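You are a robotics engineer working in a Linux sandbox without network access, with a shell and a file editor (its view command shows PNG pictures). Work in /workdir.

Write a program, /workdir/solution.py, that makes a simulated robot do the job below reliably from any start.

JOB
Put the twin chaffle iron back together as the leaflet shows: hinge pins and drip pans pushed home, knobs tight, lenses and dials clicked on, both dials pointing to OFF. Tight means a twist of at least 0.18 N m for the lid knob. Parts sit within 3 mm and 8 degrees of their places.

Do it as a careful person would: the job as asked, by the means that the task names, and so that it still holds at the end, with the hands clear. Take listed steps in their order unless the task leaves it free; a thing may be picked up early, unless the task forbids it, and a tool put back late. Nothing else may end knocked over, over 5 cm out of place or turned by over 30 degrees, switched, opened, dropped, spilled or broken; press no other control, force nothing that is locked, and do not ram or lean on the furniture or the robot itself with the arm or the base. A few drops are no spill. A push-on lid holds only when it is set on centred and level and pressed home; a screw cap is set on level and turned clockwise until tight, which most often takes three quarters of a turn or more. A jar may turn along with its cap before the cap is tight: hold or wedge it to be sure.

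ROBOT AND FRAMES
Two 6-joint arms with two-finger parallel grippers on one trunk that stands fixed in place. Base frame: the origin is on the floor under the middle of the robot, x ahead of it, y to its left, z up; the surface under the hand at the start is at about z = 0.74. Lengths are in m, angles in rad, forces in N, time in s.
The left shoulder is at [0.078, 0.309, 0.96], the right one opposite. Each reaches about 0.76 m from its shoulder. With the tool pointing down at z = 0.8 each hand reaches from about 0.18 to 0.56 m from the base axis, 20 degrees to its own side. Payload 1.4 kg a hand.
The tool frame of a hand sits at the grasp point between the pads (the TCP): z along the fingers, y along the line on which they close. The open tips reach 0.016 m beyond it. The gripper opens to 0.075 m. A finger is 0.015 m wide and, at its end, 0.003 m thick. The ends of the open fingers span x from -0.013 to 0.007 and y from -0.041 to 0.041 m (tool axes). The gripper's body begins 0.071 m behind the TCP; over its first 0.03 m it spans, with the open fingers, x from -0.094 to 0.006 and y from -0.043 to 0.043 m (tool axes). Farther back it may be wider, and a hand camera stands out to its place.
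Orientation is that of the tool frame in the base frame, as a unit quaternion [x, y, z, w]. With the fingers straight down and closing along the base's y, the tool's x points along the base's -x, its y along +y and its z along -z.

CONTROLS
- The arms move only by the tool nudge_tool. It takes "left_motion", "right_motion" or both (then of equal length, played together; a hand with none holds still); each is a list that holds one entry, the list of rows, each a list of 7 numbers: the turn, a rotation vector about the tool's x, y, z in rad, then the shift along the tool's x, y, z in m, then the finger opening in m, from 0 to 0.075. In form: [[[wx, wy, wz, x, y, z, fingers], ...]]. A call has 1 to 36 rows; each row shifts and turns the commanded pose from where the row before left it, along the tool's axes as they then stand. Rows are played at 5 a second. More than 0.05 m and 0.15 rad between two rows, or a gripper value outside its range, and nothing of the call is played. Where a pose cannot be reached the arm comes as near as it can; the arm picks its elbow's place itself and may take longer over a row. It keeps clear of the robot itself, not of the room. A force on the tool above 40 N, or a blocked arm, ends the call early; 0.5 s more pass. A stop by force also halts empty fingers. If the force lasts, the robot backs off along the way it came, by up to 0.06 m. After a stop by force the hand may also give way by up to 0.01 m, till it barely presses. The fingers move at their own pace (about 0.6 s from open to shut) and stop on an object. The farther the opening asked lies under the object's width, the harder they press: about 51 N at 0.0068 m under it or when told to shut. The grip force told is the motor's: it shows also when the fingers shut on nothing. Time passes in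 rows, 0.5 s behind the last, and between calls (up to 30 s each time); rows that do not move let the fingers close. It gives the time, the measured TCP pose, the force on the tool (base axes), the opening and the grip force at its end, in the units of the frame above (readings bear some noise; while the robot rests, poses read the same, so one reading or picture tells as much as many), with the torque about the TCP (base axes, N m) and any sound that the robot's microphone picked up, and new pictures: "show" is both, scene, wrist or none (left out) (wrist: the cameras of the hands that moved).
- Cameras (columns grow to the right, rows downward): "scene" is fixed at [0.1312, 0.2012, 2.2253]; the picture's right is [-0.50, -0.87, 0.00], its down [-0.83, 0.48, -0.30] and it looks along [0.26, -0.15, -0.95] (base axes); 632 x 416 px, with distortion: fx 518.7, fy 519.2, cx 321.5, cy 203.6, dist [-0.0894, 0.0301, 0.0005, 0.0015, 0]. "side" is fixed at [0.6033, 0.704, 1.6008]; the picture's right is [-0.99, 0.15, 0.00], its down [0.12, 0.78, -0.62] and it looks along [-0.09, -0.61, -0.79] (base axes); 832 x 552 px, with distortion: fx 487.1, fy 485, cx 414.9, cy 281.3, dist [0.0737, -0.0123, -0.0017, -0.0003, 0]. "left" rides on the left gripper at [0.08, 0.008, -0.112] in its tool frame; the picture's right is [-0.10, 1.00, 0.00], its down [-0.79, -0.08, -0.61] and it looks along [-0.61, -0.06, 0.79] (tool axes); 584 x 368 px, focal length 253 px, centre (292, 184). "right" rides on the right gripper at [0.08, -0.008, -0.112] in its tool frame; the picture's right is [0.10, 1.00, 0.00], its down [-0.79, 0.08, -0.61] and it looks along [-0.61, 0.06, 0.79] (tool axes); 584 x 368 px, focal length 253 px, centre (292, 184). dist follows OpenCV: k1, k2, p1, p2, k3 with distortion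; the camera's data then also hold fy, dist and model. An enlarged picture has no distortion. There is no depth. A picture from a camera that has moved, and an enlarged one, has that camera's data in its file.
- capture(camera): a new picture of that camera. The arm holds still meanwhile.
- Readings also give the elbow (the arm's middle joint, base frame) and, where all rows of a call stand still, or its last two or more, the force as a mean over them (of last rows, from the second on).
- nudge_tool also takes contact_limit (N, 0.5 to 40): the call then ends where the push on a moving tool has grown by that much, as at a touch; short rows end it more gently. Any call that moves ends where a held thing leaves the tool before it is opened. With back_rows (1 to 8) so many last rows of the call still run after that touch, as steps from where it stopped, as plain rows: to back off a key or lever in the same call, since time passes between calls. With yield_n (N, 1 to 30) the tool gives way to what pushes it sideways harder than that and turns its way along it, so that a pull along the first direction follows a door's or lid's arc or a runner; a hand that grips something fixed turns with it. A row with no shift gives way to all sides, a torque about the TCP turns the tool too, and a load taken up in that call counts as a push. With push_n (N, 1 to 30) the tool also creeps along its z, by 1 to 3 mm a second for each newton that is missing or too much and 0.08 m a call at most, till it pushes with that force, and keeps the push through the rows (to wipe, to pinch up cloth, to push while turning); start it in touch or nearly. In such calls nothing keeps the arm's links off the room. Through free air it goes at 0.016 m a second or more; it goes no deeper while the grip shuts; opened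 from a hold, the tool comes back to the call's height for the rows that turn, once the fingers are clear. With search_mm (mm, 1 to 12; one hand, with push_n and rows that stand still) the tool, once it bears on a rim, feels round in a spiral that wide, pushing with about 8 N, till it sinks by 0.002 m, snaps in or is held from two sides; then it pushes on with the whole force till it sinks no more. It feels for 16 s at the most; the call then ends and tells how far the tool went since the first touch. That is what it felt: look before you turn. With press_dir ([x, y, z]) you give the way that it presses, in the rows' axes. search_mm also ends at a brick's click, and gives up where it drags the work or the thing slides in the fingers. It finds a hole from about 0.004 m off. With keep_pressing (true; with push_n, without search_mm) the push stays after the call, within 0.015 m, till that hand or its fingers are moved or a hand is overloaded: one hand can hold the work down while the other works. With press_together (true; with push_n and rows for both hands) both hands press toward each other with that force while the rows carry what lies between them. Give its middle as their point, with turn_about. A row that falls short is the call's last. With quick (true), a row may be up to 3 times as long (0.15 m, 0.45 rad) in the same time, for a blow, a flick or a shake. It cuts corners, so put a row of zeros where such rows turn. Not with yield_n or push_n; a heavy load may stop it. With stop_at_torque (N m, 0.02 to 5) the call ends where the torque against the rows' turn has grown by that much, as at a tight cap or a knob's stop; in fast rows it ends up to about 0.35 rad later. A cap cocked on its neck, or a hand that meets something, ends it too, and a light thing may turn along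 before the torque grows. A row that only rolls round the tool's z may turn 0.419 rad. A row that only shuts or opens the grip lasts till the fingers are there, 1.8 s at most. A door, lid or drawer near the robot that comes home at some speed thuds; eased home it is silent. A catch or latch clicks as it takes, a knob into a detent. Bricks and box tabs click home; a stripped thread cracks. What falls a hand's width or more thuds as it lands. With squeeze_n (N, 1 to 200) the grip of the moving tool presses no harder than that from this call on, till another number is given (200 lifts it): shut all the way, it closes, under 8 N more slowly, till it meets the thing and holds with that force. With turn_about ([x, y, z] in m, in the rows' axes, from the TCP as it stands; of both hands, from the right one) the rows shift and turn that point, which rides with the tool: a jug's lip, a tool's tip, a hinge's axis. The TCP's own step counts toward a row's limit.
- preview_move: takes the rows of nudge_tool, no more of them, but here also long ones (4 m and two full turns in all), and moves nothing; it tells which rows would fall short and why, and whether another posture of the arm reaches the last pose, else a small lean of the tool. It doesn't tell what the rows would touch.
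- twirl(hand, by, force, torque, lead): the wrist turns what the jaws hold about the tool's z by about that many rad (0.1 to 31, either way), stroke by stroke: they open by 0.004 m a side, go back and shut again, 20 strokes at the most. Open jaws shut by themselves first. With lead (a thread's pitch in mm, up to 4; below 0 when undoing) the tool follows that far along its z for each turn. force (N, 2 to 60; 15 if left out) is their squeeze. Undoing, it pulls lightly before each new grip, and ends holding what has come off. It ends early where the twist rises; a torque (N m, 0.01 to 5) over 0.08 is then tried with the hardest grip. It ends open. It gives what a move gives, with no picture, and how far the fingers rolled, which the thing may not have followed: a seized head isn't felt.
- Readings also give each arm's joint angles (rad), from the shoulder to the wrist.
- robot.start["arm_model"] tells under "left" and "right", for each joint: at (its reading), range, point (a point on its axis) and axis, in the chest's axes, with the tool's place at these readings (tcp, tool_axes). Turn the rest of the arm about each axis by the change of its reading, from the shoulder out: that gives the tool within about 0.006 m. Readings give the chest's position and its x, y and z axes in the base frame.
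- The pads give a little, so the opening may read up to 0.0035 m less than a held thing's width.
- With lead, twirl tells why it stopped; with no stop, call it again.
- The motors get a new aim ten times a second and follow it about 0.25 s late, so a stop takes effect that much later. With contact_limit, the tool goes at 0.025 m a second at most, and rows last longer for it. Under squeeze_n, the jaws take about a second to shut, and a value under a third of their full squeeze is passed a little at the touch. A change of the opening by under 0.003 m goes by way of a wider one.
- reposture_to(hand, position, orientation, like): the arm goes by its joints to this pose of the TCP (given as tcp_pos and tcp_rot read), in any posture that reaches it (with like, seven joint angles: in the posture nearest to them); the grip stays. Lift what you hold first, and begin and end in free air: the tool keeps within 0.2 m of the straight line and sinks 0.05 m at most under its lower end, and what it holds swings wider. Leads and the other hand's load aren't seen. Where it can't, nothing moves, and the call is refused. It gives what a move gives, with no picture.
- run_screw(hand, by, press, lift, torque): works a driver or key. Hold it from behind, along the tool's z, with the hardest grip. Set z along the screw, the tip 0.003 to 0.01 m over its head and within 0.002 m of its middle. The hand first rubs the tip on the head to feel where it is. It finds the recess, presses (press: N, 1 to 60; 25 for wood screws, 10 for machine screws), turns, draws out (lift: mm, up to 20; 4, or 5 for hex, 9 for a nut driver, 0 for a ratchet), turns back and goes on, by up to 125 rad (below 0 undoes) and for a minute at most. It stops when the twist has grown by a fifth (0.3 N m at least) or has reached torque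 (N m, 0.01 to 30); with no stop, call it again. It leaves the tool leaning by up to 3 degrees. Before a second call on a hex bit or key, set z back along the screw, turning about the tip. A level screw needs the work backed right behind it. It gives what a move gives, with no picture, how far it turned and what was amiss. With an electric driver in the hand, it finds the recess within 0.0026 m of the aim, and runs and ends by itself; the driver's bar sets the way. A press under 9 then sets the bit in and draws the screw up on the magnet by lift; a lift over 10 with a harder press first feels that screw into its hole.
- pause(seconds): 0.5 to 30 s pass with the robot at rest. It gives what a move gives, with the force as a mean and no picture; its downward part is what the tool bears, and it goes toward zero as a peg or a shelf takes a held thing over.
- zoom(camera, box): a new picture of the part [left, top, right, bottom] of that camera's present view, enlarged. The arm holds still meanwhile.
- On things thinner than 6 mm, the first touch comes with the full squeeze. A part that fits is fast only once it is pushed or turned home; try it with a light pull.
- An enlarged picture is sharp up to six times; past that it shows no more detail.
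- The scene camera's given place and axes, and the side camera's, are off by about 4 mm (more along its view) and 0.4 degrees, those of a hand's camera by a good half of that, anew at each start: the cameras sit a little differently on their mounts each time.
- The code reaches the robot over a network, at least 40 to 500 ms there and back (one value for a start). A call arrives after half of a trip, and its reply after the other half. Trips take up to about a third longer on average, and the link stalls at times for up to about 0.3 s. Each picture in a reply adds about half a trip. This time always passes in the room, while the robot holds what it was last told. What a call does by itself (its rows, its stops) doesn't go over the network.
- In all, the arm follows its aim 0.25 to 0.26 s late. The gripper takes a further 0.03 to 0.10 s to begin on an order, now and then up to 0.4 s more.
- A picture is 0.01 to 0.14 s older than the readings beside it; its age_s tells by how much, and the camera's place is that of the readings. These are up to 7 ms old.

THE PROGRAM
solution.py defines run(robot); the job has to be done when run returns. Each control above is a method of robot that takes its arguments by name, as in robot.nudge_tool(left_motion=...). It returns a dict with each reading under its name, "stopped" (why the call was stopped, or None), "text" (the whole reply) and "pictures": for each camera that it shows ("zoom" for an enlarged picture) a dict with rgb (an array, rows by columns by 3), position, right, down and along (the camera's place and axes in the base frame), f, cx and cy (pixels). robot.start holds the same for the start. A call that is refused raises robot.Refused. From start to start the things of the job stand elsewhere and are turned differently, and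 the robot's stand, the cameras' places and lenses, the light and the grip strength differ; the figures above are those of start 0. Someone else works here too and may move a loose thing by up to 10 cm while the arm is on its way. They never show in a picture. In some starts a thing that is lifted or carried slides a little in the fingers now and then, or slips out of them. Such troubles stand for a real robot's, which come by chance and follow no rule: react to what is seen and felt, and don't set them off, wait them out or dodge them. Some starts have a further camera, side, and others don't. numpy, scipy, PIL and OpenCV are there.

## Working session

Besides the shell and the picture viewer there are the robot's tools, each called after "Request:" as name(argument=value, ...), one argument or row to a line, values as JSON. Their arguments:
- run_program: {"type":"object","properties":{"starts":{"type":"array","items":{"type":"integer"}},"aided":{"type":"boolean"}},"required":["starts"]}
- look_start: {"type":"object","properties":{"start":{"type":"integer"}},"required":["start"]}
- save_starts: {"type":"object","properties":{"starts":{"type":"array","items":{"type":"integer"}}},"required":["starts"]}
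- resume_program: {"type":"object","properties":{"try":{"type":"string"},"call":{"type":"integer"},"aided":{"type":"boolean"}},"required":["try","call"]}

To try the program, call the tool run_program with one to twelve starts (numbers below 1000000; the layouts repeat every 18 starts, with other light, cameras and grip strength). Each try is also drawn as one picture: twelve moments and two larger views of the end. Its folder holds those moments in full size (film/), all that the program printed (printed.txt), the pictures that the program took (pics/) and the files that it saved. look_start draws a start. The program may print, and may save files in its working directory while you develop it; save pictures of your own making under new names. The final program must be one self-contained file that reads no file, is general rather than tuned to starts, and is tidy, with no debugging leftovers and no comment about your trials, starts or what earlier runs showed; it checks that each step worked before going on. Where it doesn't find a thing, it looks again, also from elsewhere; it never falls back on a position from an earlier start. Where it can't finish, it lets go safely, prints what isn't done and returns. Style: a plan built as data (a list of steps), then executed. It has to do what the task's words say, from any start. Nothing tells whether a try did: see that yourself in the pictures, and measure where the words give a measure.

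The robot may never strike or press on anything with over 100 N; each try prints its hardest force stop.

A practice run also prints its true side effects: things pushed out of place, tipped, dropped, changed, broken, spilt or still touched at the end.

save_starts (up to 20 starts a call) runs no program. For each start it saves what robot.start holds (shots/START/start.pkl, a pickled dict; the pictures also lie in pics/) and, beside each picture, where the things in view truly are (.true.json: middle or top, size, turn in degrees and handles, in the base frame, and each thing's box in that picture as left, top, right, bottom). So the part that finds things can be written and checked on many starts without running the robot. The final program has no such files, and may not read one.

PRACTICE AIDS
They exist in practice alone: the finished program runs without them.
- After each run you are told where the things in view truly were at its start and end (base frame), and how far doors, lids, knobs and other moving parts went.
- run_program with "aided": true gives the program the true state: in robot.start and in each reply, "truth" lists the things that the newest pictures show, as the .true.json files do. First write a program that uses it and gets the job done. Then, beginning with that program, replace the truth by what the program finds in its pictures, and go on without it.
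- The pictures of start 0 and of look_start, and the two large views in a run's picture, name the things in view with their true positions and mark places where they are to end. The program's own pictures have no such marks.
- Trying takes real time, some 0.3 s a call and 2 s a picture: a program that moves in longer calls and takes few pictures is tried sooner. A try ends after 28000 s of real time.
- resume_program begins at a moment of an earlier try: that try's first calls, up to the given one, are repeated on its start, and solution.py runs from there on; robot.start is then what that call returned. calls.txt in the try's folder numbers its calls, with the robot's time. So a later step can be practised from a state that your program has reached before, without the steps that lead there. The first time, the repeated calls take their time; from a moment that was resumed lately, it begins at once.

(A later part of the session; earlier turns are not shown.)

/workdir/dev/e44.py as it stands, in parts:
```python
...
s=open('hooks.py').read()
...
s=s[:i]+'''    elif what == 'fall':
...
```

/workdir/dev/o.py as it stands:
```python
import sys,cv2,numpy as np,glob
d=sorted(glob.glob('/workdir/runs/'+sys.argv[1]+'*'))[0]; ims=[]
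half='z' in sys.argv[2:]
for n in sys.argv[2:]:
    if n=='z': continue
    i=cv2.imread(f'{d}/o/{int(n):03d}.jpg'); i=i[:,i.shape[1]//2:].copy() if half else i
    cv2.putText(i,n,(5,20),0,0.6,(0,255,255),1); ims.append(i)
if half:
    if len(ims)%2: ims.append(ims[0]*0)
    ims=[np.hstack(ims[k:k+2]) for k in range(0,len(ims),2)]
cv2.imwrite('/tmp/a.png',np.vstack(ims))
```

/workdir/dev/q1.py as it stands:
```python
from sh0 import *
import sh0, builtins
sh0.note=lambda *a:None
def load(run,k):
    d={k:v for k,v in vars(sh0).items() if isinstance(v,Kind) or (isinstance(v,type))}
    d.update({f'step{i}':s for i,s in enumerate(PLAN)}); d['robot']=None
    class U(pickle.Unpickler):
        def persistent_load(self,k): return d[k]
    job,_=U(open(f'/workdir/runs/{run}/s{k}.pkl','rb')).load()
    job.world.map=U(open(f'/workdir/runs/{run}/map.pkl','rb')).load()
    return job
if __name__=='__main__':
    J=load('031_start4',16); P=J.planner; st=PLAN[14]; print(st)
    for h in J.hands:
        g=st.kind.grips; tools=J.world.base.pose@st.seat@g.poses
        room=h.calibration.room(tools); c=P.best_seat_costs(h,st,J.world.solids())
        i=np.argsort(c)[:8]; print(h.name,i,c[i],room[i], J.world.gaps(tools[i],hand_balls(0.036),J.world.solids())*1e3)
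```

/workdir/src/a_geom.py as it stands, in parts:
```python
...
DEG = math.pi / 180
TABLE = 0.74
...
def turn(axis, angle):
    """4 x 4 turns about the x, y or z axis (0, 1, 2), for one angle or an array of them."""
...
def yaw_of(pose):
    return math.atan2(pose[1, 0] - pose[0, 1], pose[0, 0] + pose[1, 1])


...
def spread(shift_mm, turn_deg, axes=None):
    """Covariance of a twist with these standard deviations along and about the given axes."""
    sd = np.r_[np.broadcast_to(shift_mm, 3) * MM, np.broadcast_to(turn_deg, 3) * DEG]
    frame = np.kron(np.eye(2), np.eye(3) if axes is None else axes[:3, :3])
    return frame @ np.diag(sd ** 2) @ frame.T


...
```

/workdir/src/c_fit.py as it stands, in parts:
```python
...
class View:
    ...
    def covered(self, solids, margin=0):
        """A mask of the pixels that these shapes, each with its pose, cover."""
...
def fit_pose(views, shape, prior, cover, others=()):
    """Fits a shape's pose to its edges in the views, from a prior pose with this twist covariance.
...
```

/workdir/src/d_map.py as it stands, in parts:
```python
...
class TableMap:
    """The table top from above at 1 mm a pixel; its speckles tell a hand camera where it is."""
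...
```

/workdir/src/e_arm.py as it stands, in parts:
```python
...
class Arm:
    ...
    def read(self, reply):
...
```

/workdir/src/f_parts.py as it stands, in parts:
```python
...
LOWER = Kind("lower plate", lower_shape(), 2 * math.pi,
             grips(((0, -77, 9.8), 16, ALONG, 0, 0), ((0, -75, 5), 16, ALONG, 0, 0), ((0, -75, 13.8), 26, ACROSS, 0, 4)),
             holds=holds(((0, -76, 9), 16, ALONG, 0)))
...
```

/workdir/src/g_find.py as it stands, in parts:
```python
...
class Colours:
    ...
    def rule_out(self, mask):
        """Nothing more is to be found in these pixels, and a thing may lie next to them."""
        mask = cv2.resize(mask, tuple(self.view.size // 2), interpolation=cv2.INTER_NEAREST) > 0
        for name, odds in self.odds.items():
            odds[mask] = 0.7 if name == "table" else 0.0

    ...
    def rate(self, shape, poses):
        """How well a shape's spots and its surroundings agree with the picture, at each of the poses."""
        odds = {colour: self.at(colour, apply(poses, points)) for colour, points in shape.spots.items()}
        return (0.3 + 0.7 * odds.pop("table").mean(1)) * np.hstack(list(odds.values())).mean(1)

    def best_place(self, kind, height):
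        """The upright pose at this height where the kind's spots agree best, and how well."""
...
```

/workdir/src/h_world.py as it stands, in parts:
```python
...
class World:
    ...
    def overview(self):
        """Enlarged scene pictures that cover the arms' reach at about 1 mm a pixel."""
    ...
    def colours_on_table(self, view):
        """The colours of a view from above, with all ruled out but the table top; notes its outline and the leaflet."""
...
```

```bash
cd /workdir/dev; cat > rp.py <<'EOF'
"""replay of saved pictures as a robot"""
from q1 import *
import json
class Replay:
    def __init__(s, run, first): s.d=f'/workdir/runs/{run}/pics/'; s.n=first
    def pic(s, kind):
        f=s.d+'%03d_%s'%(s.n,kind); j=json.load(open(f+'.json')); s.n+=1
        j['rgb']=np.array(Image.open(f+'.png').convert('RGB')); return {'pictures':{kind:j}}
    def capture(s,camera): return s.pic(camera)
    def zoom(s,camera,box): return s.pic('zoom')
def surveys(run):
    L=[l.split() for l in open(f'/workdir/runs/{run}/calls.txt') if l[0].isdigit()]
    return [int(L[i][0]) for i in range(len(L)-9) if L[i][3]=='capture' and all(l[3]=='zoom' for l in L[i+1:i+9])]
EOF
cat > t1.py <<'EOF'
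from rp import *
run='040_start42'; S=surveys(run); print(S, json.load(open(f'/workdir/runs/{run}/pics/004_zoom.json')).keys())
for n in S[:9]:
    J=load(run,4); W=J.world; W.robot=Replay(run,n)
    view=TableMap(W.overview()).view; C=W.colours_on_table(view); C.rule_out(view.covered([W.base.solid],3))
    for _ in range(2):
        pose,score=C.best_place(LOWER,TABLE)
        poses=pose@turn(2,np.arange(0,360,3)*DEG); sc=C.rate(LOWER.shape,poses)
        from scipy.ndimage import maximum_filter1d
        pk=[i for i in np.argsort(-sc) if sc[i]==maximum_filter1d(sc,21,mode='wrap')[i]][:3]
        cover=spread((3,3,0.1),(0.05,0.05,0.3/max(LOWER.shape.radius,0.05)))
        fits=[fit_pose([view],LOWER.shape,poses[i],cover,[]) for i in pk]
        print(n,pose[:2,3],[(round(yaw_of(f.pose)/DEG),round(float(sc[i]),2),round(f.seen,3)) for i,f in zip(pk,fits)])
        C.rule_out(view.covered([(LOWER.shape,fits[0].pose)],3))
EOF
python3 t1.py; head -30 ../src/a_geom.py
```

```text
[3, 110, 128, 158, 176, 231, 249, 279, 297, 394, 412, 916] dict_keys(['position', 'right', 'down', 'along', 'f', 'cx', 'cy', 'age_s'])
3 [ 0.444 -0.296] [(-89, 0.92, np.float64(0.798)), (-147, 0.65, np.float64(0.657)), (136, 0.65, np.float64(0.68))]
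3 [0.421 0.18 ] [(-69, 0.91, np.float64(0.739)), (-5, 0.64, np.float64(0.645)), (176, 0.63, np.float64(0.649))]
"""Puts the twin chaffle iron together as its leaflet shows.

The scene camera maps the table top and finds the parts. The speckles of that map and the
edges of the iron tell each hand camera where it truly is, which corrects the arms' readings.
Every part is measured in the fingers, set in place by feel, and looked at afterwards.
"""
import contextlib
import functools
import itertools
import math
from dataclasses import dataclass, field

import cv2
import numpy as np
from scipy.spatial import ConvexHull

cv2.setNumThreads(1)

MM = 1e-3
DEG = math.pi / 180
TABLE = 0.74
UP = np.array([0.0, 0.0, 1.0])


class Setback(Exception):
    """A move or a check did not come off; the step may be tried anew."""


# ---------------------------------------------------------------- poses
Traceback (most recent call last):
  File "/workdir/dev/t1.py", line 5, in <module>
    view=TableMap(W.overview()).view; C=W.colours_on_table(view); C.rule_out(view.covered([W.base.solid],3))
                  ~~~~~~~~~~^^
  File "/workdir/solution.py", line 1501, in overview
    self.wide = wide = View(self.robot.capture(camera="scene")["pictures"]["scene"], self.eye)
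                            ~~~~~~~~~~~~~~~~~~^^^^^^^^^^^^^^^^
  File "/workdir/dev/rp.py", line 9, in capture
    def capture(s,camera): return s.pic(camera)
                                  ~~~~~^^^^^^^^
  File "/workdir/dev/rp.py", line 7, in pic
    f=s.d+'%03d_%s'%(s.n,kind); j=json.load(open(f+'.json')); s.n+=1
                                            ~~~~^^^^^^^^^^^
FileNotFoundError: [Errno 2] No such file or directory: '/workdir/runs/040_start42/pics/110_scene.json'
```

```bash
cd /workdir; ls runs/040_start42/pics/*scene.png | xargs -n1 basename | tr '\n' ' '; ls runs/040_start42/pics | wc -l;  ls runs/040_start42/pics | tail -5; df -h /workdir | tail -1
```

```text
000_scene.png 003_scene.png 1335_scene.png 136_scene.png 147_scene.png 155_scene.png 166_scene.png 187_scene.png 198_scene.png 206_scene.png 217_scene.png 263_scene.png 274_scene.png 282_scene.png 293_scene.png 313_scene.png 324_scene.png 332_scene.png 343_scene.png 432_scene.png 443_scene.png 451_scene.png 462_scene.png 968_scene.png 979_scene.png 1092
979_scene.png
982_right.json
982_right.png
983_zoom.json
983_zoom.png
/dev/vda        252G  9.6G   72G  12% /
```

```bash
cd /workdir/dev; python3 - <<'EOF'
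s=open('rp.py').read()
s=s[:s.index('def surveys')]+'''def surveys(run):
    d=f'/workdir/runs/{run}/pics/'
    return sorted(n for n in (int(os.path.basename(f).split('_')[0]) for f in glob.glob(d+'*_scene.png')) if n and all(os.path.exists(d+'%03d_zoom.png'%(n+k)) for k in range(1,9)))
'''
open('rp.py','w').write(s)
EOF
python3 t1.py 2>&1 | sed 's/np.float64//g'
```

```text
[3, 136, 155, 187, 206, 263, 282, 313, 332, 432, 451, 968] dict_keys(['position', 'right', 'down', 'along', 'f', 'cx', 'cy', 'age_s'])
3 [ 0.444 -0.296] [(-89, 0.92, (0.798)), (-147, 0.65, (0.657)), (136, 0.65, (0.68))]
3 [0.421 0.18 ] [(-69, 0.91, (0.739)), (-5, 0.64, (0.645)), (176, 0.63, (0.649))]
136 [0.339 0.125] [(20, 0.95, (0.654)), (-73, 0.89, (0.745)), (122, 0.64, (0.642))]
136 [ 0.448 -0.3  ] [(-89, 0.92, (0.794)), (178, 0.65, (0.674)), (38, 0.64, (0.676))]
155 [0.332 0.122] [(20, 0.94, (0.654)), (-73, 0.84, (0.745)), (-124, 0.63, (0.638))]
155 [ 0.448 -0.298] [(-89, 0.92, (0.793)), (40, 0.65, (0.682)), (-147, 0.64, (0.661))]
187 [0.337 0.127] [(21, 0.95, (0.671)), (-73, 0.9, (0.752)), (118, 0.64, (0.651))]
187 [ 0.448 -0.3  ] [(-89, 0.92, (0.792)), (180, 0.65, (0.667)), (-1, 0.64, (0.647))]
206 [0.337 0.127] [(21, 0.95, (0.666)), (-73, 0.91, (0.747)), (118, 0.64, (0.649))]
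206 [ 0.448 -0.3  ] [(-89, 0.92, (0.794)), (141, 0.65, (0.676)), (-39, 0.65, (0.675))]
263 [0.334 0.127] [(28, 0.93, (0.67)), (-73, 0.88, (0.745)), (163, 0.63, (0.644))]
263 [0.327 0.372] [(-87, 0.73, (0.332)), (34, 0.63, (0.381)), (-1, 0.63, (0.392))]
282 [0.334 0.127] [(27, 0.92, (0.668)), (-73, 0.88, (0.745)), (163, 0.63, (0.644))]
282 [0.327 0.372] [(-87, 0.74, (0.333)), (33, 0.64, (0.382)), (4, 0.63, (0.392))]
313 [0.338 0.127] [(-73, 0.9, (0.743)), (21, 0.87, (0.674)), (152, 0.64, (0.617))]
313 [ 0.258 -0.519] [(107, 0.73, (0.473)), (161, 0.6, (0.446)), (-23, 0.6, (0.45))]
332 [0.337 0.127] [(-73, 0.9, (0.743)), (21, 0.9, (0.674)), (118, 0.64, (0.642))]
332 [0.327 0.372] [(-87, 0.74, (0.34)), (5, 0.63, (0.395)), (35, 0.63, (0.385))]
```

```bash
cd /workdir; cat dev/cp.py; ls runs/040_start42/pics | grep png | awk -F_ '$1>=343 && $1<=432' | tr '\n' ' '
```

```text
import sys,glob,os,cv2,numpy as np
R='/workdir/runs/'+sys.argv[1]
calls=[l.split() for l in open(R+'/calls.txt')]
pics=sorted(glob.glob(R+'/pics/*.png'),key=lambda f:int(os.path.basename(f).split('_')[0]))
k=[int(c[0]) for c in calls if c[3] in('capture','zoom')]
off=len(pics)-len(k)
L=[cv2.resize(cv2.imread(pics[int(np.searchsorted(k,int(n)))+off]),(500,315)) for n in sys.argv[2:]]
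L+=[0*L[0]]*(-len(L)%3)
cv2.imwrite('/tmp/a.png',np.vstack([np.hstack(L[i:i+3]) for i in range(0,len(L),3)]))
343_scene.png 346_right.png 347_zoom.png 349_right.png 350_zoom.png 355_right.png 356_zoom.png 359_right.png 360_zoom.png 362_right.png 363_zoom.png 375_right.png 376_zoom.png 386_right.png 387_zoom.png 397_right.png 398_zoom.png 409_right.png 410_zoom.png 417_right.png 418_zoom.png 430_zoom.png 431_zoom.png 432_scene.png 
```

```bash
cd /workdir; cat > dev/pp.py <<'EOF'
import sys,glob,cv2,numpy as np
R='/workdir/runs/'+sys.argv[1]
L=[cv2.resize(cv2.imread(glob.glob(R+'/pics/%03d_*.png'%int(n))[0]),(584,368)) for n in sys.argv[2:]]
for i,n in zip(L,sys.argv[2:]): cv2.putText(i,n,(5,20),0,0.6,(0,255,255),1)
L+=[0*L[0]]*(-len(L)%2)
cv2.imwrite('/tmp/a.png',np.vstack([np.hstack(L[i:i+2]) for i in range(0,len(L),2)]))
EOF
python3 dev/pp.py 040_start42 355 362 363 375 376 410
```

```text
(no output)
```

View /tmp/a.png

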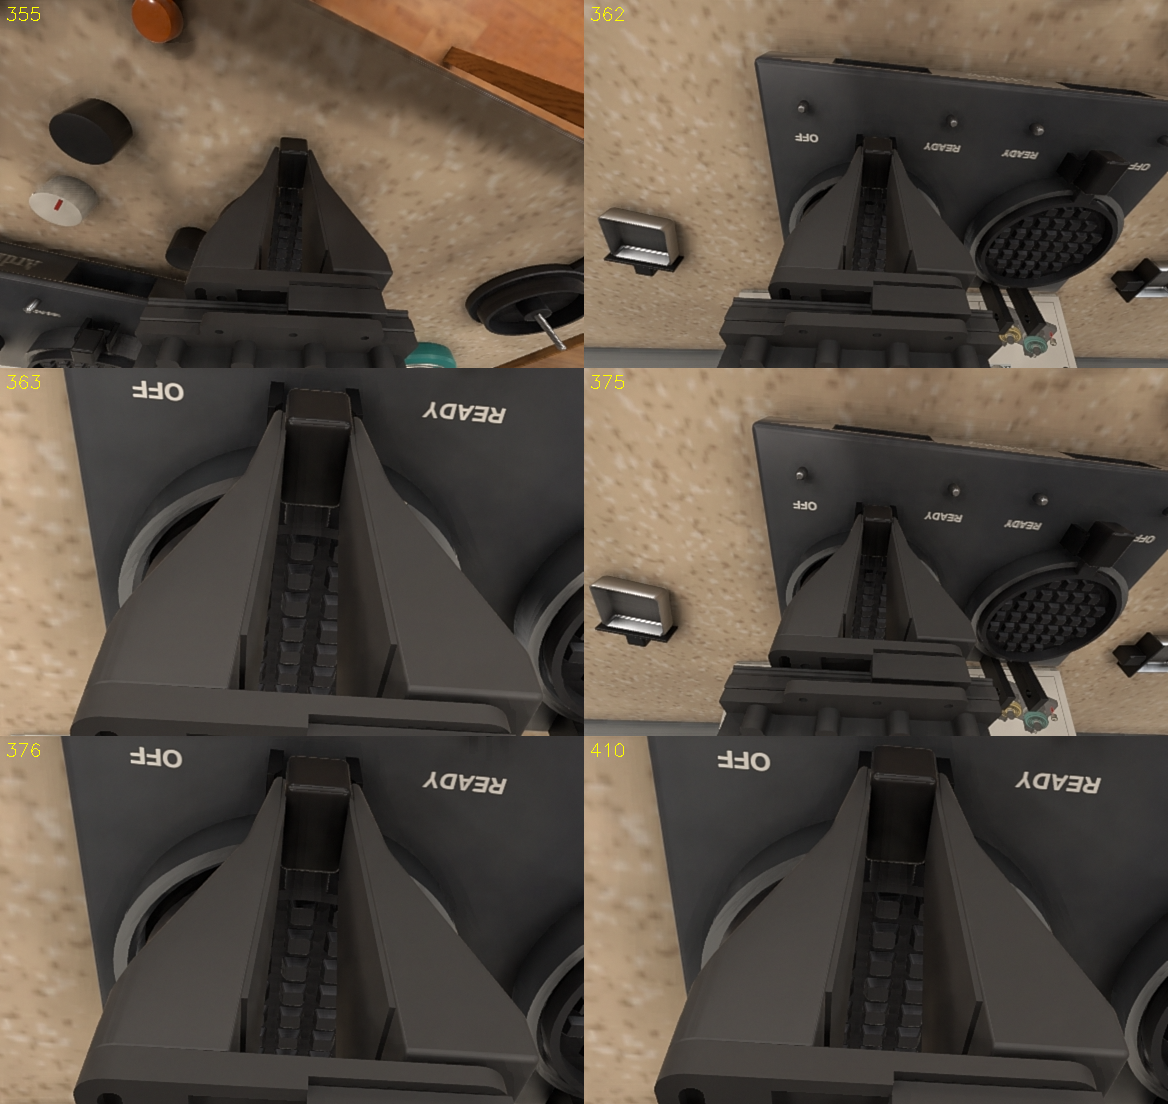

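```bash
cd /workdir; sed -n '/STATE s9/,/STATE s12/p' runs/040_start41/log.txt | grep -v "survey\|tell" | cut -c1-190 | awk '/peck/{c++; if(c>7 && c%6) next} !/peck/{c=0} {print}'
```

```text
STATE s9 call=457 t=845 cpu=109
MOVE t=845 yellow lid (right) ('right', 3.1, [0.71, -0.397], 'grip', 184, 'tilt', 45, False)
    look right located=False innov [0. 0. 0. 0. 0. 0.]
  peck [ 0.  0. 31.] 0.0 found [ 0.1  0.  30.9]
  peck [ 0.   0.  22.9] 0.0 found [ 0.1  0.1 22.4]
  peck [-0.  -0.  10.4] 0.0 found [ 1.1 -4.6 19.3]
  peck [ 0.6 -2.3 18.3] 2.5 found [ 1.5 -3.6 18.7]
  peck [-0.4  1.6 23.3] 0.0 found [-0.4 -1.1 25. ]
  peck [-0.4  1.6 17. ] 0.0 found [ 0.2 -1.4 20.5]
  peck [ 0.1 -0.7 19.5] 2.5 found [-0.9 -0.6 18.4]
  peck [-0.   2.8 22.8] 0.0 found [ 0.  -0.9 25.9]
  peck [-1.4  1.8 15.6] 0.0 found [-1.8 -2.  19.1]
  peck [-0.4  3.5 22.3] 0.0 found [ 0.2  1.5 23.6]
  peck [-0.5 -2.2 18.1] 2.5 found [ 0.1 -2.5 18.3]
  peck [-2.6  2.8 17.6] 0.0 found [-0.1 -1.4 24.8]
  peck [-0.2 -2.3 17. ] 2.5 found [ 0.2 -2.2 17. ]
  peck [-2.6  0.8 16.8] 0.0 found [-2.1 -1.6 19.2]
  SETBACK fit the yellow lid (right) the yellow lid (right) does not go in t=989 call=538
  weight 0.81
  stray yellow lid scene 0.8772065 [ 461.2 -375.   740. ]
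 fall #102 yellow lid merit=1.10 agreed=1 rel [ -93. -258.   14.] tilt 1
    true yellow iron lid [ -93. -257.   15.] tilt 0 yaw -116.0
 fall #103 yellow lid merit=1.11 agreed=2 rel [ -93. -257.   15.] tilt 1
  TRACED yellow lid rel [ -93. -257.   15.] tilt 0 yaw -116 t=1059 cpu=221
  TRUTH-ODD hinge pin [0.36, 0.343, 0.748] yaw 137.0 tilt 0
MOVE t=1097 yellow lid (right) ('right', 2.4, [0.46, -0.376], 'grip', 264, 'tilt', 25, False)
  peck [ 0.  0. 31.] 0.0 found [ 1.4  0.6 33.4]
  peck [ 0.  0. 31.] 0.0 found [-0.1  0.6 31.3]
  peck [ 0.   0.  23.3] 0.0 found [ 0.6 -1.3 26.6]
  peck [ 0.3 -0.7 25.6] 2.5 found [ 0.5 -1.  24.5]
  peck [-0.2  0.5 30.6] 0.0 found [-0.2  1.3 27.8]
  peck [-0.2  0.5 19.8] 0.0 found [ 1.2 -3.9 24.2]
  peck [ 0.6 -2.  23.2] 2.5 found [-0.2  7.2 11.1]
  peck [ 0.1 -1.1 -1.5] 0.0 found [-0.4  1.2 -0.5]
  weight 1.05
 seated #112 yellow lid seen=0.72 n=1511 shows=None d [ 0.9 -0.9 -0.6 -0.2  0.3 -0.4] sd [0.  0.  0.1]
  offset yellow lid right [ 0.7  0.8 -0.1] 0.5 0.6 0.0
STATE s10 call=615 t=1158 cpu=230
MOVE t=1158 hinge pin (left) ('left', 21.5, [0.264, -0.108], 'grip', 51, 'tilt', 10, False)
 sight #113 hinge pin seen=0.27 n=280 shows=None d [-0.4  1.2 -0.1  0.  -0.  -8.8] sd [0.5 0.1 0.8]
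   REACH ["left hand out of reach, approached as far as the arm can: row 5 (row 5: the arm would meet the robot's body; short by 0.004 m and 0.0 rad)"]
 sight #114 hinge pin seen=0.25 n=280 shows=None d [ 0.6 -2.3 -0.  -0.1 -0.  -0.3] sd [0.5 0.1 0.8]
   REACH ["left hand out of reach, approached as far as the arm can: row 3 (row 3: the arm would meet the robot's body; short by 0.004 m and 0.0 rad)"]
  SETBACK fit the hinge pin (left) the fingers did not close on the hinge pin t=1207 call=631
  stray hinge pin scene 0.6409799 [ 262.9 -105.5  740. ]
 fall #115 hinge pin merit=0.59 agreed=0 rel [-303.   13.    6.] tilt 8
    true hinge pin [-193.  471.    8.] tilt 0 yaw 137.0
    true hinge pin [151. 171.   8.] tilt 0 yaw 98.0
 fall #116 hinge pin merit=0.42 agreed=0 rel [-303.   13.    5.] tilt 10
 fall #117 hinge pin merit=0.30 agreed=0 rel [-303.   14.    6.] tilt 5
 fall #118 hinge pin merit=0.35 agreed=0 rel [-305.   13.    5.] tilt 10
 seated #120 teal lid seen=0.75 n=1529 shows=None d [ 0.6 -0.5 -0.3 -0.5  0.2  0.8] sd [0.1 0.  0.1]
  offset teal lid right [-0.2  1.4 -0.3] 0.4 -0.1 0.1
MOVE t=1366 hinge pin (left) ('left', 11.0, [0.375, 0.348], 'grip', 23, 'tilt', 25, False)
 sight #121 hinge pin seen=0.39 n=308 shows=None d [-0.3  2.1  0.1  0.  -0.  -2.5] sd [0.1 0.1 0.7]
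    look left located=False innov [0. 0. 0. 0. 0. 0.]
    look left located=False innov [0. 0. 0. 0. 0. 0.]
  peck [ 0.   0.  26.6] 0.0 found [-3.4 -2.2 27.6]
  peck [ 0.   0.  26.6] 0.0 found [-1.5 -0.3 26.9]
  peck [ 0.   0.  26.6] 0.0 found [-1.4 -0.6 26.9]
  peck [ 0.   0.  18.9] 0.0 found [-0.  -1.3 21.9]
  peck [0.  0.4 9.9] 0.0 found [ 0.4 -1.6 13.4]
  peck [-0.2  1.   1.4] 0.0 found [ 0.6 -1.1  5.2]
  peck [-0.4  1.4 -1. ] 0.0 found [ 0.4 -1.1  3.2]
  weight 0.22
  push left 1.4 21.2
    look left located=False innov [0. 0. 0. 0. 0. 0.]
 seated #129 hinge pin seen=0.62 n=250 shows=None d [-6.7 -1.5 -6.4 -6.3 55.6 -3.1] sd [0.4 0.3 0.2]
  shove 3 [-12.1   3.7  -4. ]
  shove 6 [-10.    3.2  -3.2]
  shove 9 [-8.6  2.9 -2.3]
    look left located=False innov [0. 0. 0. 0. 0. 0.]
 seated #131 teal lid seen=0.62 n=792 shows=None d [ -3.5  -0.3  -0.2  -0.1  -0.4 -10.1] sd [0.1 0.2 0. ]
  offset teal lid left [-0.2 -2.1  0.1] 0.3 -0.1 0.2
 seated #133 teal lid seen=0.75 n=1514 shows=None d [ 0.7 -0.9 -0.4  0.1  0.4  0. ] sd [0.1 0.  0.1]
  offset teal lid right [ 0.9 -1.4 -0.2] 0.4 0.7 0.1
 seated #135 hinge pin seen=0.78 n=214 shows=None d [ 0.4 -4.2 -0.5 -1.1 -2.  -3.1] sd [0.8 0.5 0.6]
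  offset hinge pin right [-9.3  0.  -0. ] 0.0 0.0 0.8
 seated #137 hinge pin seen=0.73 n=206 shows=None d [-0.3 -1.2 -0.8  1.5  0.5 -1.5] sd [0.5 0.4 0.4]
  offset hinge pin right [-7.9 -0.  -0. ] 0.0 0.0 0.5
  FAULT hinge pin (left) aside t=1489 call=732
  push left 1.4 7.9
    look left located=False innov [0. 0. 0. 0. 0. 0.]
 seated #139 hinge pin seen=0.67 n=228 shows=None d [-0.4  4.2 -2.  -1.5 -0.2 -2.7] sd [0.5 0.3 0.2]
  shove 3 [-11.4   4.4  -2.1]
  shove 6 [-9.8  3.9 -1.4]
  shove 9 [-8.   4.1 -0.3]
  shove 12 [-6.1  4.1  0.8]
    look left located=False innov [0. 0. 0. 0. 0. 0.]
 seated #141 teal lid seen=0.50 n=748 shows=None d [-1.  -1.  -0.7 -1.2  0.  -2.8] sd [0.1 0.2 0. ]
  offset teal lid left [ 1.6 -2.4 -0.2] 1.5 1.3 0.2
 seated #143 teal lid seen=0.74 n=1500 shows=None d [ 0.2  1.9  0.   1.2 -0.1 -2.2] sd [0.1 0.  0.1]
  offset teal lid right [-0.1 -2.1 -0.1] 0.4 -0.1 0.1
  FAULT teal lid (left) aside t=1561 call=756
 seated #147 teal lid seen=0.73 n=1296 shows=None d [-0.6  0.2  0.1  0.  -0.1  0.1] sd [0.1 0.  0. ]
  align [2.6 0.  0.  0.  0.  0.1]
 seated #149 teal lid seen=0.74 n=1296 shows=None d [ 0.3 -0.6 -0.2 -0.   0.  -1. ] sd [0.1 0.  0. ]
  align [ 0.6 -0.1  0.   0.   0.   0.1]
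 seated #151 teal lid seen=0.75 n=1497 shows=None d [ 0.3  0.2 -0.  -0.1  0.2 -0.7] sd [0.1 0.  0.1]
  offset teal lid right [-0.3 -0.2 -0.2] 0.4 -0.2 0.1
 seated #153 hinge pin seen=0.76 n=184 shows=None d [  2.9  -2.6   0.1  -0.5 -18.9  -1.4] sd [0.9 0.5 0.6]
  offset hinge pin right [-9.7  0.  -0. ] 0.0 0.0 0.9
 seated #155 hinge pin seen=0.75 n=210 shows=None d [ 1.  -1.8  0.2  1.2 -5.6  0.3] sd [0.4 0.4 0.4]
  offset hinge pin right [-7.7 -0.   0. ] 0.0 0.0 0.4
  FAULT hinge pin (left) aside t=1589 call=781
MOVE t=1589 hinge pin (left) None
  SETBACK fit the hinge pin (left) there is no way to bring the hinge pin (left) to its seat t=1589 call=781
 seated #157 hinge pin seen=0.75 n=198 shows=None d [-0.4  2.9 -0.8  0.1  0.   0.5] sd [0.6 0.1 0.3]
  offset hinge pin right [-10.6  -0.   -0. ] 0.0 -0.0 0.6
    look right located=False innov [0. 0. 0. 0. 0. 0.]
 seated #159 hinge pin seen=0.72 n=160 shows=None d [ 0.2 -4.3 -0.2 -1.   1.8 -2.7] sd [0.6 1.1 0.6]
  offset hinge pin right [-6.1  0.   0. ] 0.0 -0.0 1.1
    look left located=False innov [0. 0. 0. 0. 0. 0.]
 seated #161 hinge pin seen=0.75 n=224 shows=None d [-0.5  5.8 -1.3 -2.7  0.9 -4. ] sd [0.3 0.4 0.2]
  offset hinge pin left [-12.6  -0.    0. ] 0.0 -0.0 0.4
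  FAULT hinge pin (left) aside t=1662 call=810
  push left 1.4 12.6
    look left located=False innov [0. 0. 0. 0. 0. 0.]
 seated #163 hinge pin seen=0.68 n=228 shows=None d [-0.3 -0.3 -1.6 -2.4  1.2 -1.5] sd [0.4 0.4 0.2]
  shove 3 [0.1 1.1 3.4]
  shove 6 [1.5 0.8 4. ]
  shove 9 [3.1 0.1 4.7]
  shove 12 [ 5.6 -1.1  5. ]
    look left located=False innov [0. 0. 0. 0. 0. 0.]
 seated #165 teal lid seen=0.65 n=822 shows=None d [-1.   1.  -0.2 -0.1 -0.2  0.6] sd [0.1 0.2 0. ]
  offset teal lid left [-1.4 -1.2  0.1] 0.3 -1.0 0.2
 seated #167 teal lid seen=0.75 n=1511 shows=None d [ 1.  -1.1 -0.3  0.   0.1  0.2] sd [0.1 0.  0.1]
  offset teal lid right [-0.1 -0.3 -0.1] 0.4 -0.1 0.1
 seated #169 hinge pin seen=0.63 n=158 shows=None d [-0.4 -3.6 -0.6  0.2  8.2 -1.1] sd [0.7 0.4 0.5]
  offset hinge pin right [ 0.8 -0.   0. ] 0.0 -0.0 0.7
STATE s11 call=832 t=1711 cpu=360
MOVE t=1711 hinge pin (right) ('left', 38.1, [0.718, 0.048], 'DRAG', 19724, 'tilt', 50, ([0.64, 0.11], 0))
 sight #170 hinge pin seen=0.33 n=320 shows=None d [-3.5  1.4 -0.  -0.   0.   7.5] sd [0.4 0.5 0.4]
    look left located=False innov [0. 0. 0. 0. 0. 0.]
 sight #171 hinge pin seen=0.38 n=280 shows=None d [-0.3 -1.2  0.6 -0.1 -0.1  0.7] sd [0.5 0.6 0.3]
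  drag 0.0 14.0 [-75.5  65.5   0. ]
  short [1.1 0.7 0. ] -2.85
  dragged [-76.9  64.1  -3.2   0.    0.3  -0.2]
MOVE t=1776 hinge pin (right) ('left', 38.2, [0.718, 0.046], 'DRAG', 19656, 'tilt', 50, ([0.64, 0.11], 0))
  drag 4.7 14.0 [-75.4  65.7   0. ]
  short [-1.1  1.3  0. ] -0.63
  dragged [-74.5  64.   -1.   -0.2  -0.4  -0.2]
MOVE t=1833 hinge pin (right) ('left', 19.2, [0.649, 0.11], 'grip', 79, 'tilt', 45, ([0.52, 0.13], 0))
    look left located=False innov [0. 0. 0. 0. 0. 0.]
  weight 0.27
MOVE t=1880 hinge pin (right) ('right', 7.7, [0.519, 0.126], 'grip', 78, 'tilt', 40, False)
 sight #178 hinge pin seen=0.37 n=316 shows=None d [ 5.2 -2.4  0.   0.  -0.  -7.8] sd [0.5 0.1 0.4]
  wide 0.46 0.67 [-8.9 -2.4 -1.8 -6.5 18.3  1.3]
  peck [ 0.   0.  32.6] 0.0 found [-0.5  0.5 33. ]
  peck [ 0.  0. 25.] 0.0 found [ 0.9 -0.  28.4]
  peck [ 0.5 -0.  27.4] 3 found [ 0.9 -0.1 26.6]
  peck [-0.3  0.  32.4] 0.0 found [-2.7  1.2 32.5]
  peck [-0.3  0.  24.5] 0.0 found [-0.5  1.7 28.4]
  peck [-0.3  0.8 27.4] 3 found [-0.7  1.5 26.3]
  peck [-0.1 -1.3 32.4] 0.0 found [ 2.2 -2.2 32.2]
  peck [ 0.1  1.  27.1] 3 found [-0.7  0.7 25.8]
  peck [-3.  -0.6 11.9] 0.0 found [ 0.1  1.1 26.5]
  peck [-3.2 -2.  11.9] 0.0 found [-0.6  1.3 26.7]
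  peck [ 1.  -1.6 26.7] 3 found [ 1.4 -2.6 25.2]
  peck [-2.2 -0.2 11.8] 0.0 found [ 0.6  2.9 26.9]
  peck [-2.4 -0.5 12. ] 0.0 found [-0.1  2.8 26.7]
  peck [-2.4 -0.5 12. ] 0.0 found [-0.1  2.2 26.8]
  peck [-2.4 -0.5 12.1] 0.0 found [-0.2  2.6 26.7]
  peck [-2.4 -0.5 11.9] 0.0 found [ 0.1  2.5 26.8]
  peck [-2.4 -0.5 11.9] 0.0 found [ 0.7  2.9 27. ]
  peck [-2.4 -0.5 12.2] 0.0 found [-0.2  2.9 27. ]
  peck [-2.4 -0.5 12.1] 0.0 found [ 0.4  2.2 26.7]
  peck [ 0.1 -0.9 23.5] 0.0 found [ 0.3 -0.8 28. ]
  peck [-0.2 -0.8 12. ] 0.0 found [ 4.5  0.7 26.9]
  peck [-0.3 -1.4 12. ] 0.0 found [ 2.8  1.  26.7]
  peck [-0.3 -1.4 11.9] 0.0 found [ 2.3  1.5 26.8]
  peck [-0.3 -1.4 12. ] 0.0 found [ 2.7  1.4 26.8]
  peck [-0.3 -1.4 11.9] 0.0 found [ 2.1  2.  26.9]
  peck [-0.2 -1.4 11.9] 0.0 found [ 2.   1.9 26.8]
  peck [-0.2 -1.4 12. ] 0.0 found [ 1.7  2.2 26.8]
  peck [-0.3 -1.4 11.8] 0.0 found [ 2.6  1.8 26.8]
  peck [-0.3 -1.4 11.8] 0.0 found [ 2.8  1.6 26.5]
  peck [-0.3 -1.4 11.8] 0.0 found [ 2.5  2.4 26.6]
  peck [-0.3 -1.4 11.9] 0.0 found [ 2.2  2.7 26.6]
  peck [-0.3 -1.4 11.8] 0.0 found [ 2.7  1.7 26.5]
  peck [-0.3 -1.4 11.8] 0.0 found [ 3.5  2.4 26.6]
  peck [-0.3 -1.4 11.8] 0.0 found [ 4.   2.  26.6]
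  peck [-0.3 -1.4 11.7] 0.0 found [ 4.   1.9 26.6]
  peck [-0.3 -1.4 11.8] 0.0 found [ 3.9  1.1 26.4]
  peck [-0.3 -1.4 11.8] 0.0 found [ 4.6  1.5 26.8]
  peck [-0.3 -1.4 11.8] 0.0 found [ 4.4  1.9 26.7]
  peck [-0.3 -1.4 12. ] 0.0 found [ 4.7  1.6 26.9]
  peck [-0.3 -1.4 12. ] 0.0 found [ 3.9  1.2 27. ]
  peck [-0.3 -1.4 11.8] 0.0 found [ 4.6  1.9 26.8]
  peck [-0.3 -1.4 12. ] 0.0 found [ 4.4  1.5 26.6]
  peck [-3.8 -1.2 30.3] 0.0 found [-1.7  1.3 30.1]
  peck [-1.   0.1 32.1] 0.0 found [-1.3 -0.  32. ]
  peck [ 0.7  2.8 25.5] 3 found [-0.   2.9 24. ]
  peck [ 0.7  2.5 25.5] 3 found [-0.2  2.7 23.6]
  peck [ 0.6  2.7 25.3] 3 found [-0.5  2.7 23.7]
  peck [ 0.5  2.8 25.4] 3 found [-1.7  3.3 23.8]
  peck [ 0.4  3.1 25.6] 3 found [-1.3  3.  23.9]
  peck [ 0.9  2.9 25.5] 3 found [ 0.1  2.6 23.8]
  SETBACK fit the hinge pin (right) the hinge pin (right) does not go in t=2434 call=1212
  weight 0.22
  stray hinge pin scene 0.8221822 [ 604.7 -415.5  740. ]
 fall #194 hinge pin merit=0.90 agreed=1 rel [  40. -285.   20.] tilt 20
    true hinge pin [83. 89. 71.] tilt 9 yaw -86.0
    true hinge pin [  40. -290.    8.] tilt 60 yaw 132.0
 fall #195 hinge pin merit=0.81 agreed=2 rel [  39. -289.   12.] tilt 11
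  TRACED hinge pin rel [  39. -289.   12.] tilt 11 yaw 131 t=2508 cpu=470
MOVE t=2536 aside hinge pin ('right', 11.6, [0.606, -0.411], 'grip', 36, 'tilt', 40, ([0.6, -0.45], 0))
  weight 0.37
 seated #201 yellow lid seen=0.72 n=1560 shows=None d [ 0.  -0.2 -0.5  0.2  0.  -0.7] sd [0.1 0.  0.1]
  offset yellow lid right [0.6 0.8 0.1] 0.5 0.5 0.1
MOVE t=2601 hinge pin (right) ('right', 12.8, [0.599, -0.45], 'grip', 32, 'tilt', 20, False)
  peck [ 0.   0.  26.6] 0.0 found [ 2.1 -0.6 26.5]
  peck [ 0.   0.  26.6] 0.0 found [ 2.1 -1.4 27.4]
  peck [ 0.   0.  26.6] 0.0 found [ 0.9  0.7 26.6]
  peck [ 0.   0.  18.6] 0.0 found [-0.1 -0.3 19. ]
  peck [0.1 0.1 7. ] 0.0 found [ 0.5 -0.   8.7]
  peck [-0.1  0.1 -1. ] 0.0 found [ 0.5 -0.5 -0.4]
  weight 0.21
  push right 1.1 18.0
 seated #210 hinge pin seen=0.71 n=262 shows=None d [  2.3  -0.4   0.2   3.3 -20.9  -0.8] sd [0.5 0.1 0.4]
  shove 3 [-3.4 -0.1  1.4]
  shove 6 [-6.7 -0.   1.5]
  shove 9 [-9.6 -0.2  1. ]
 seated #212 yellow lid seen=0.74 n=438 shows=None d [-1.2  0.8 -0.9  0.3  0.3  0.5] sd [0.3 0.1 0.3]
  offset yellow lid right [-0.2 -0.4 -0.4] 0.5 -0.2 0.3
 seated #214 hinge pin seen=0.77 n=208 shows=None d [-0.2  1.9 -0.7  2.6 -0.2  0.7] sd [0.6 0.1 0.4]
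  offset hinge pin right [ 0.9 -0.   0. ] 0.0 0.0 0.6
STATE s12 call=1338 t=2671 cpu=487
```

```bash
cd /workdir; python3 dev/o.py 040_start41 113 115 116 129 135
```

```text
Traceback (most recent call last):
  File "/workdir/dev/o.py", line 11, in <module>
    cv2.imwrite('/tmp/a.png',np.vstack(ims))
                             ~~~~~~~~~^^^^^
ValueError: all the input array dimensions except for the concatenation axis must match exactly, but along dimension 1, the array at index 0 has size 1168 and the array at index 1 has size 1264
```

View /tmp/a.png

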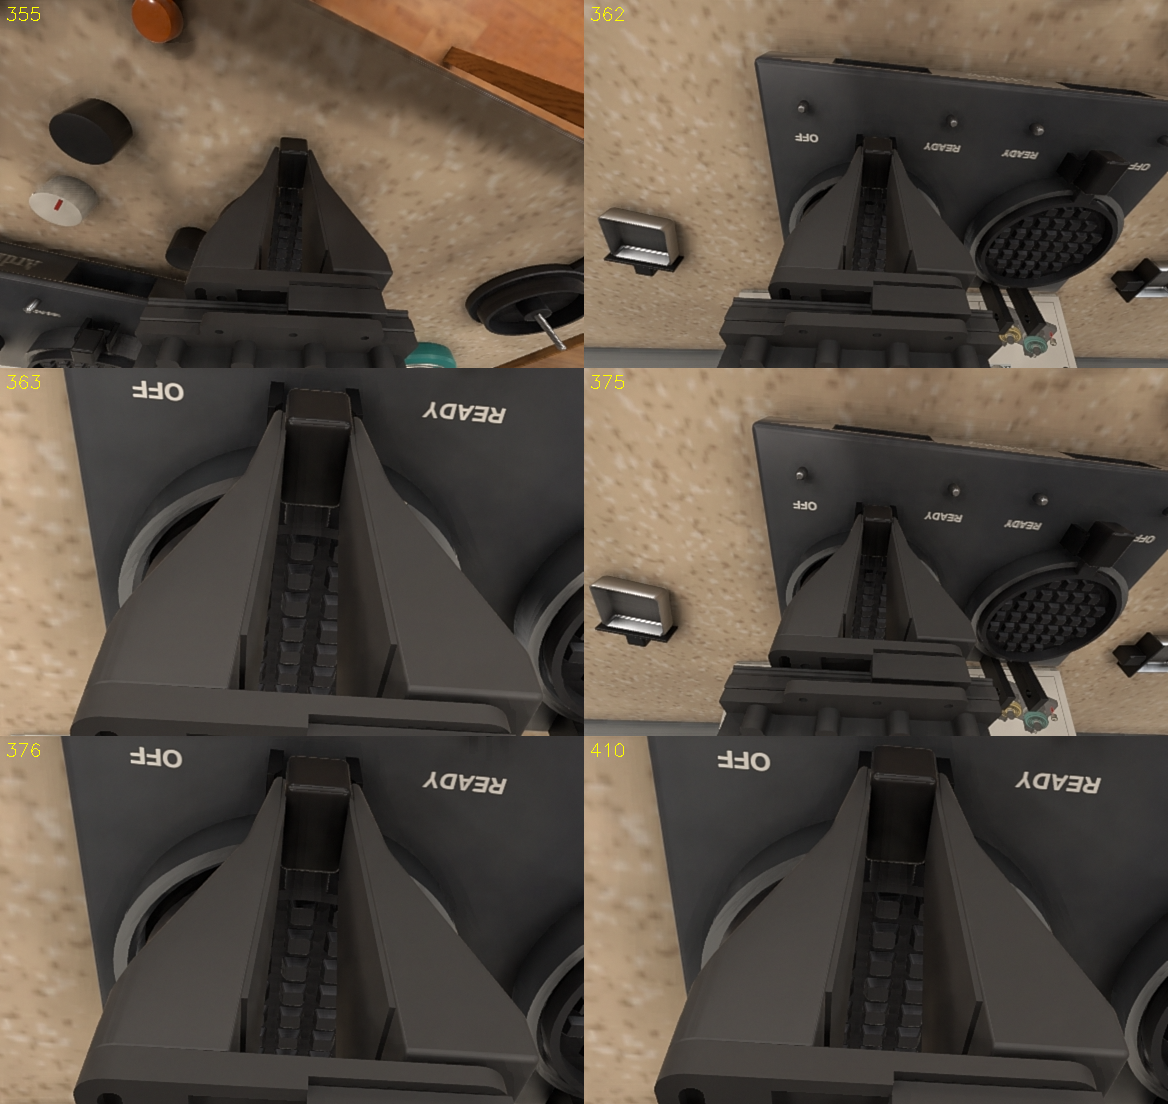

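```bash
cd /workdir; sed -i "s|i=cv2.imread(f'{d}/o/{int(n):03d}.jpg');|i=cv2.resize(cv2.imread(f'{d}/o/{int(n):03d}.jpg'),(1168,368));|" dev/o.py; python3 dev/o.py 040_start41 113 115 129 139
```

```text
(no output)
```

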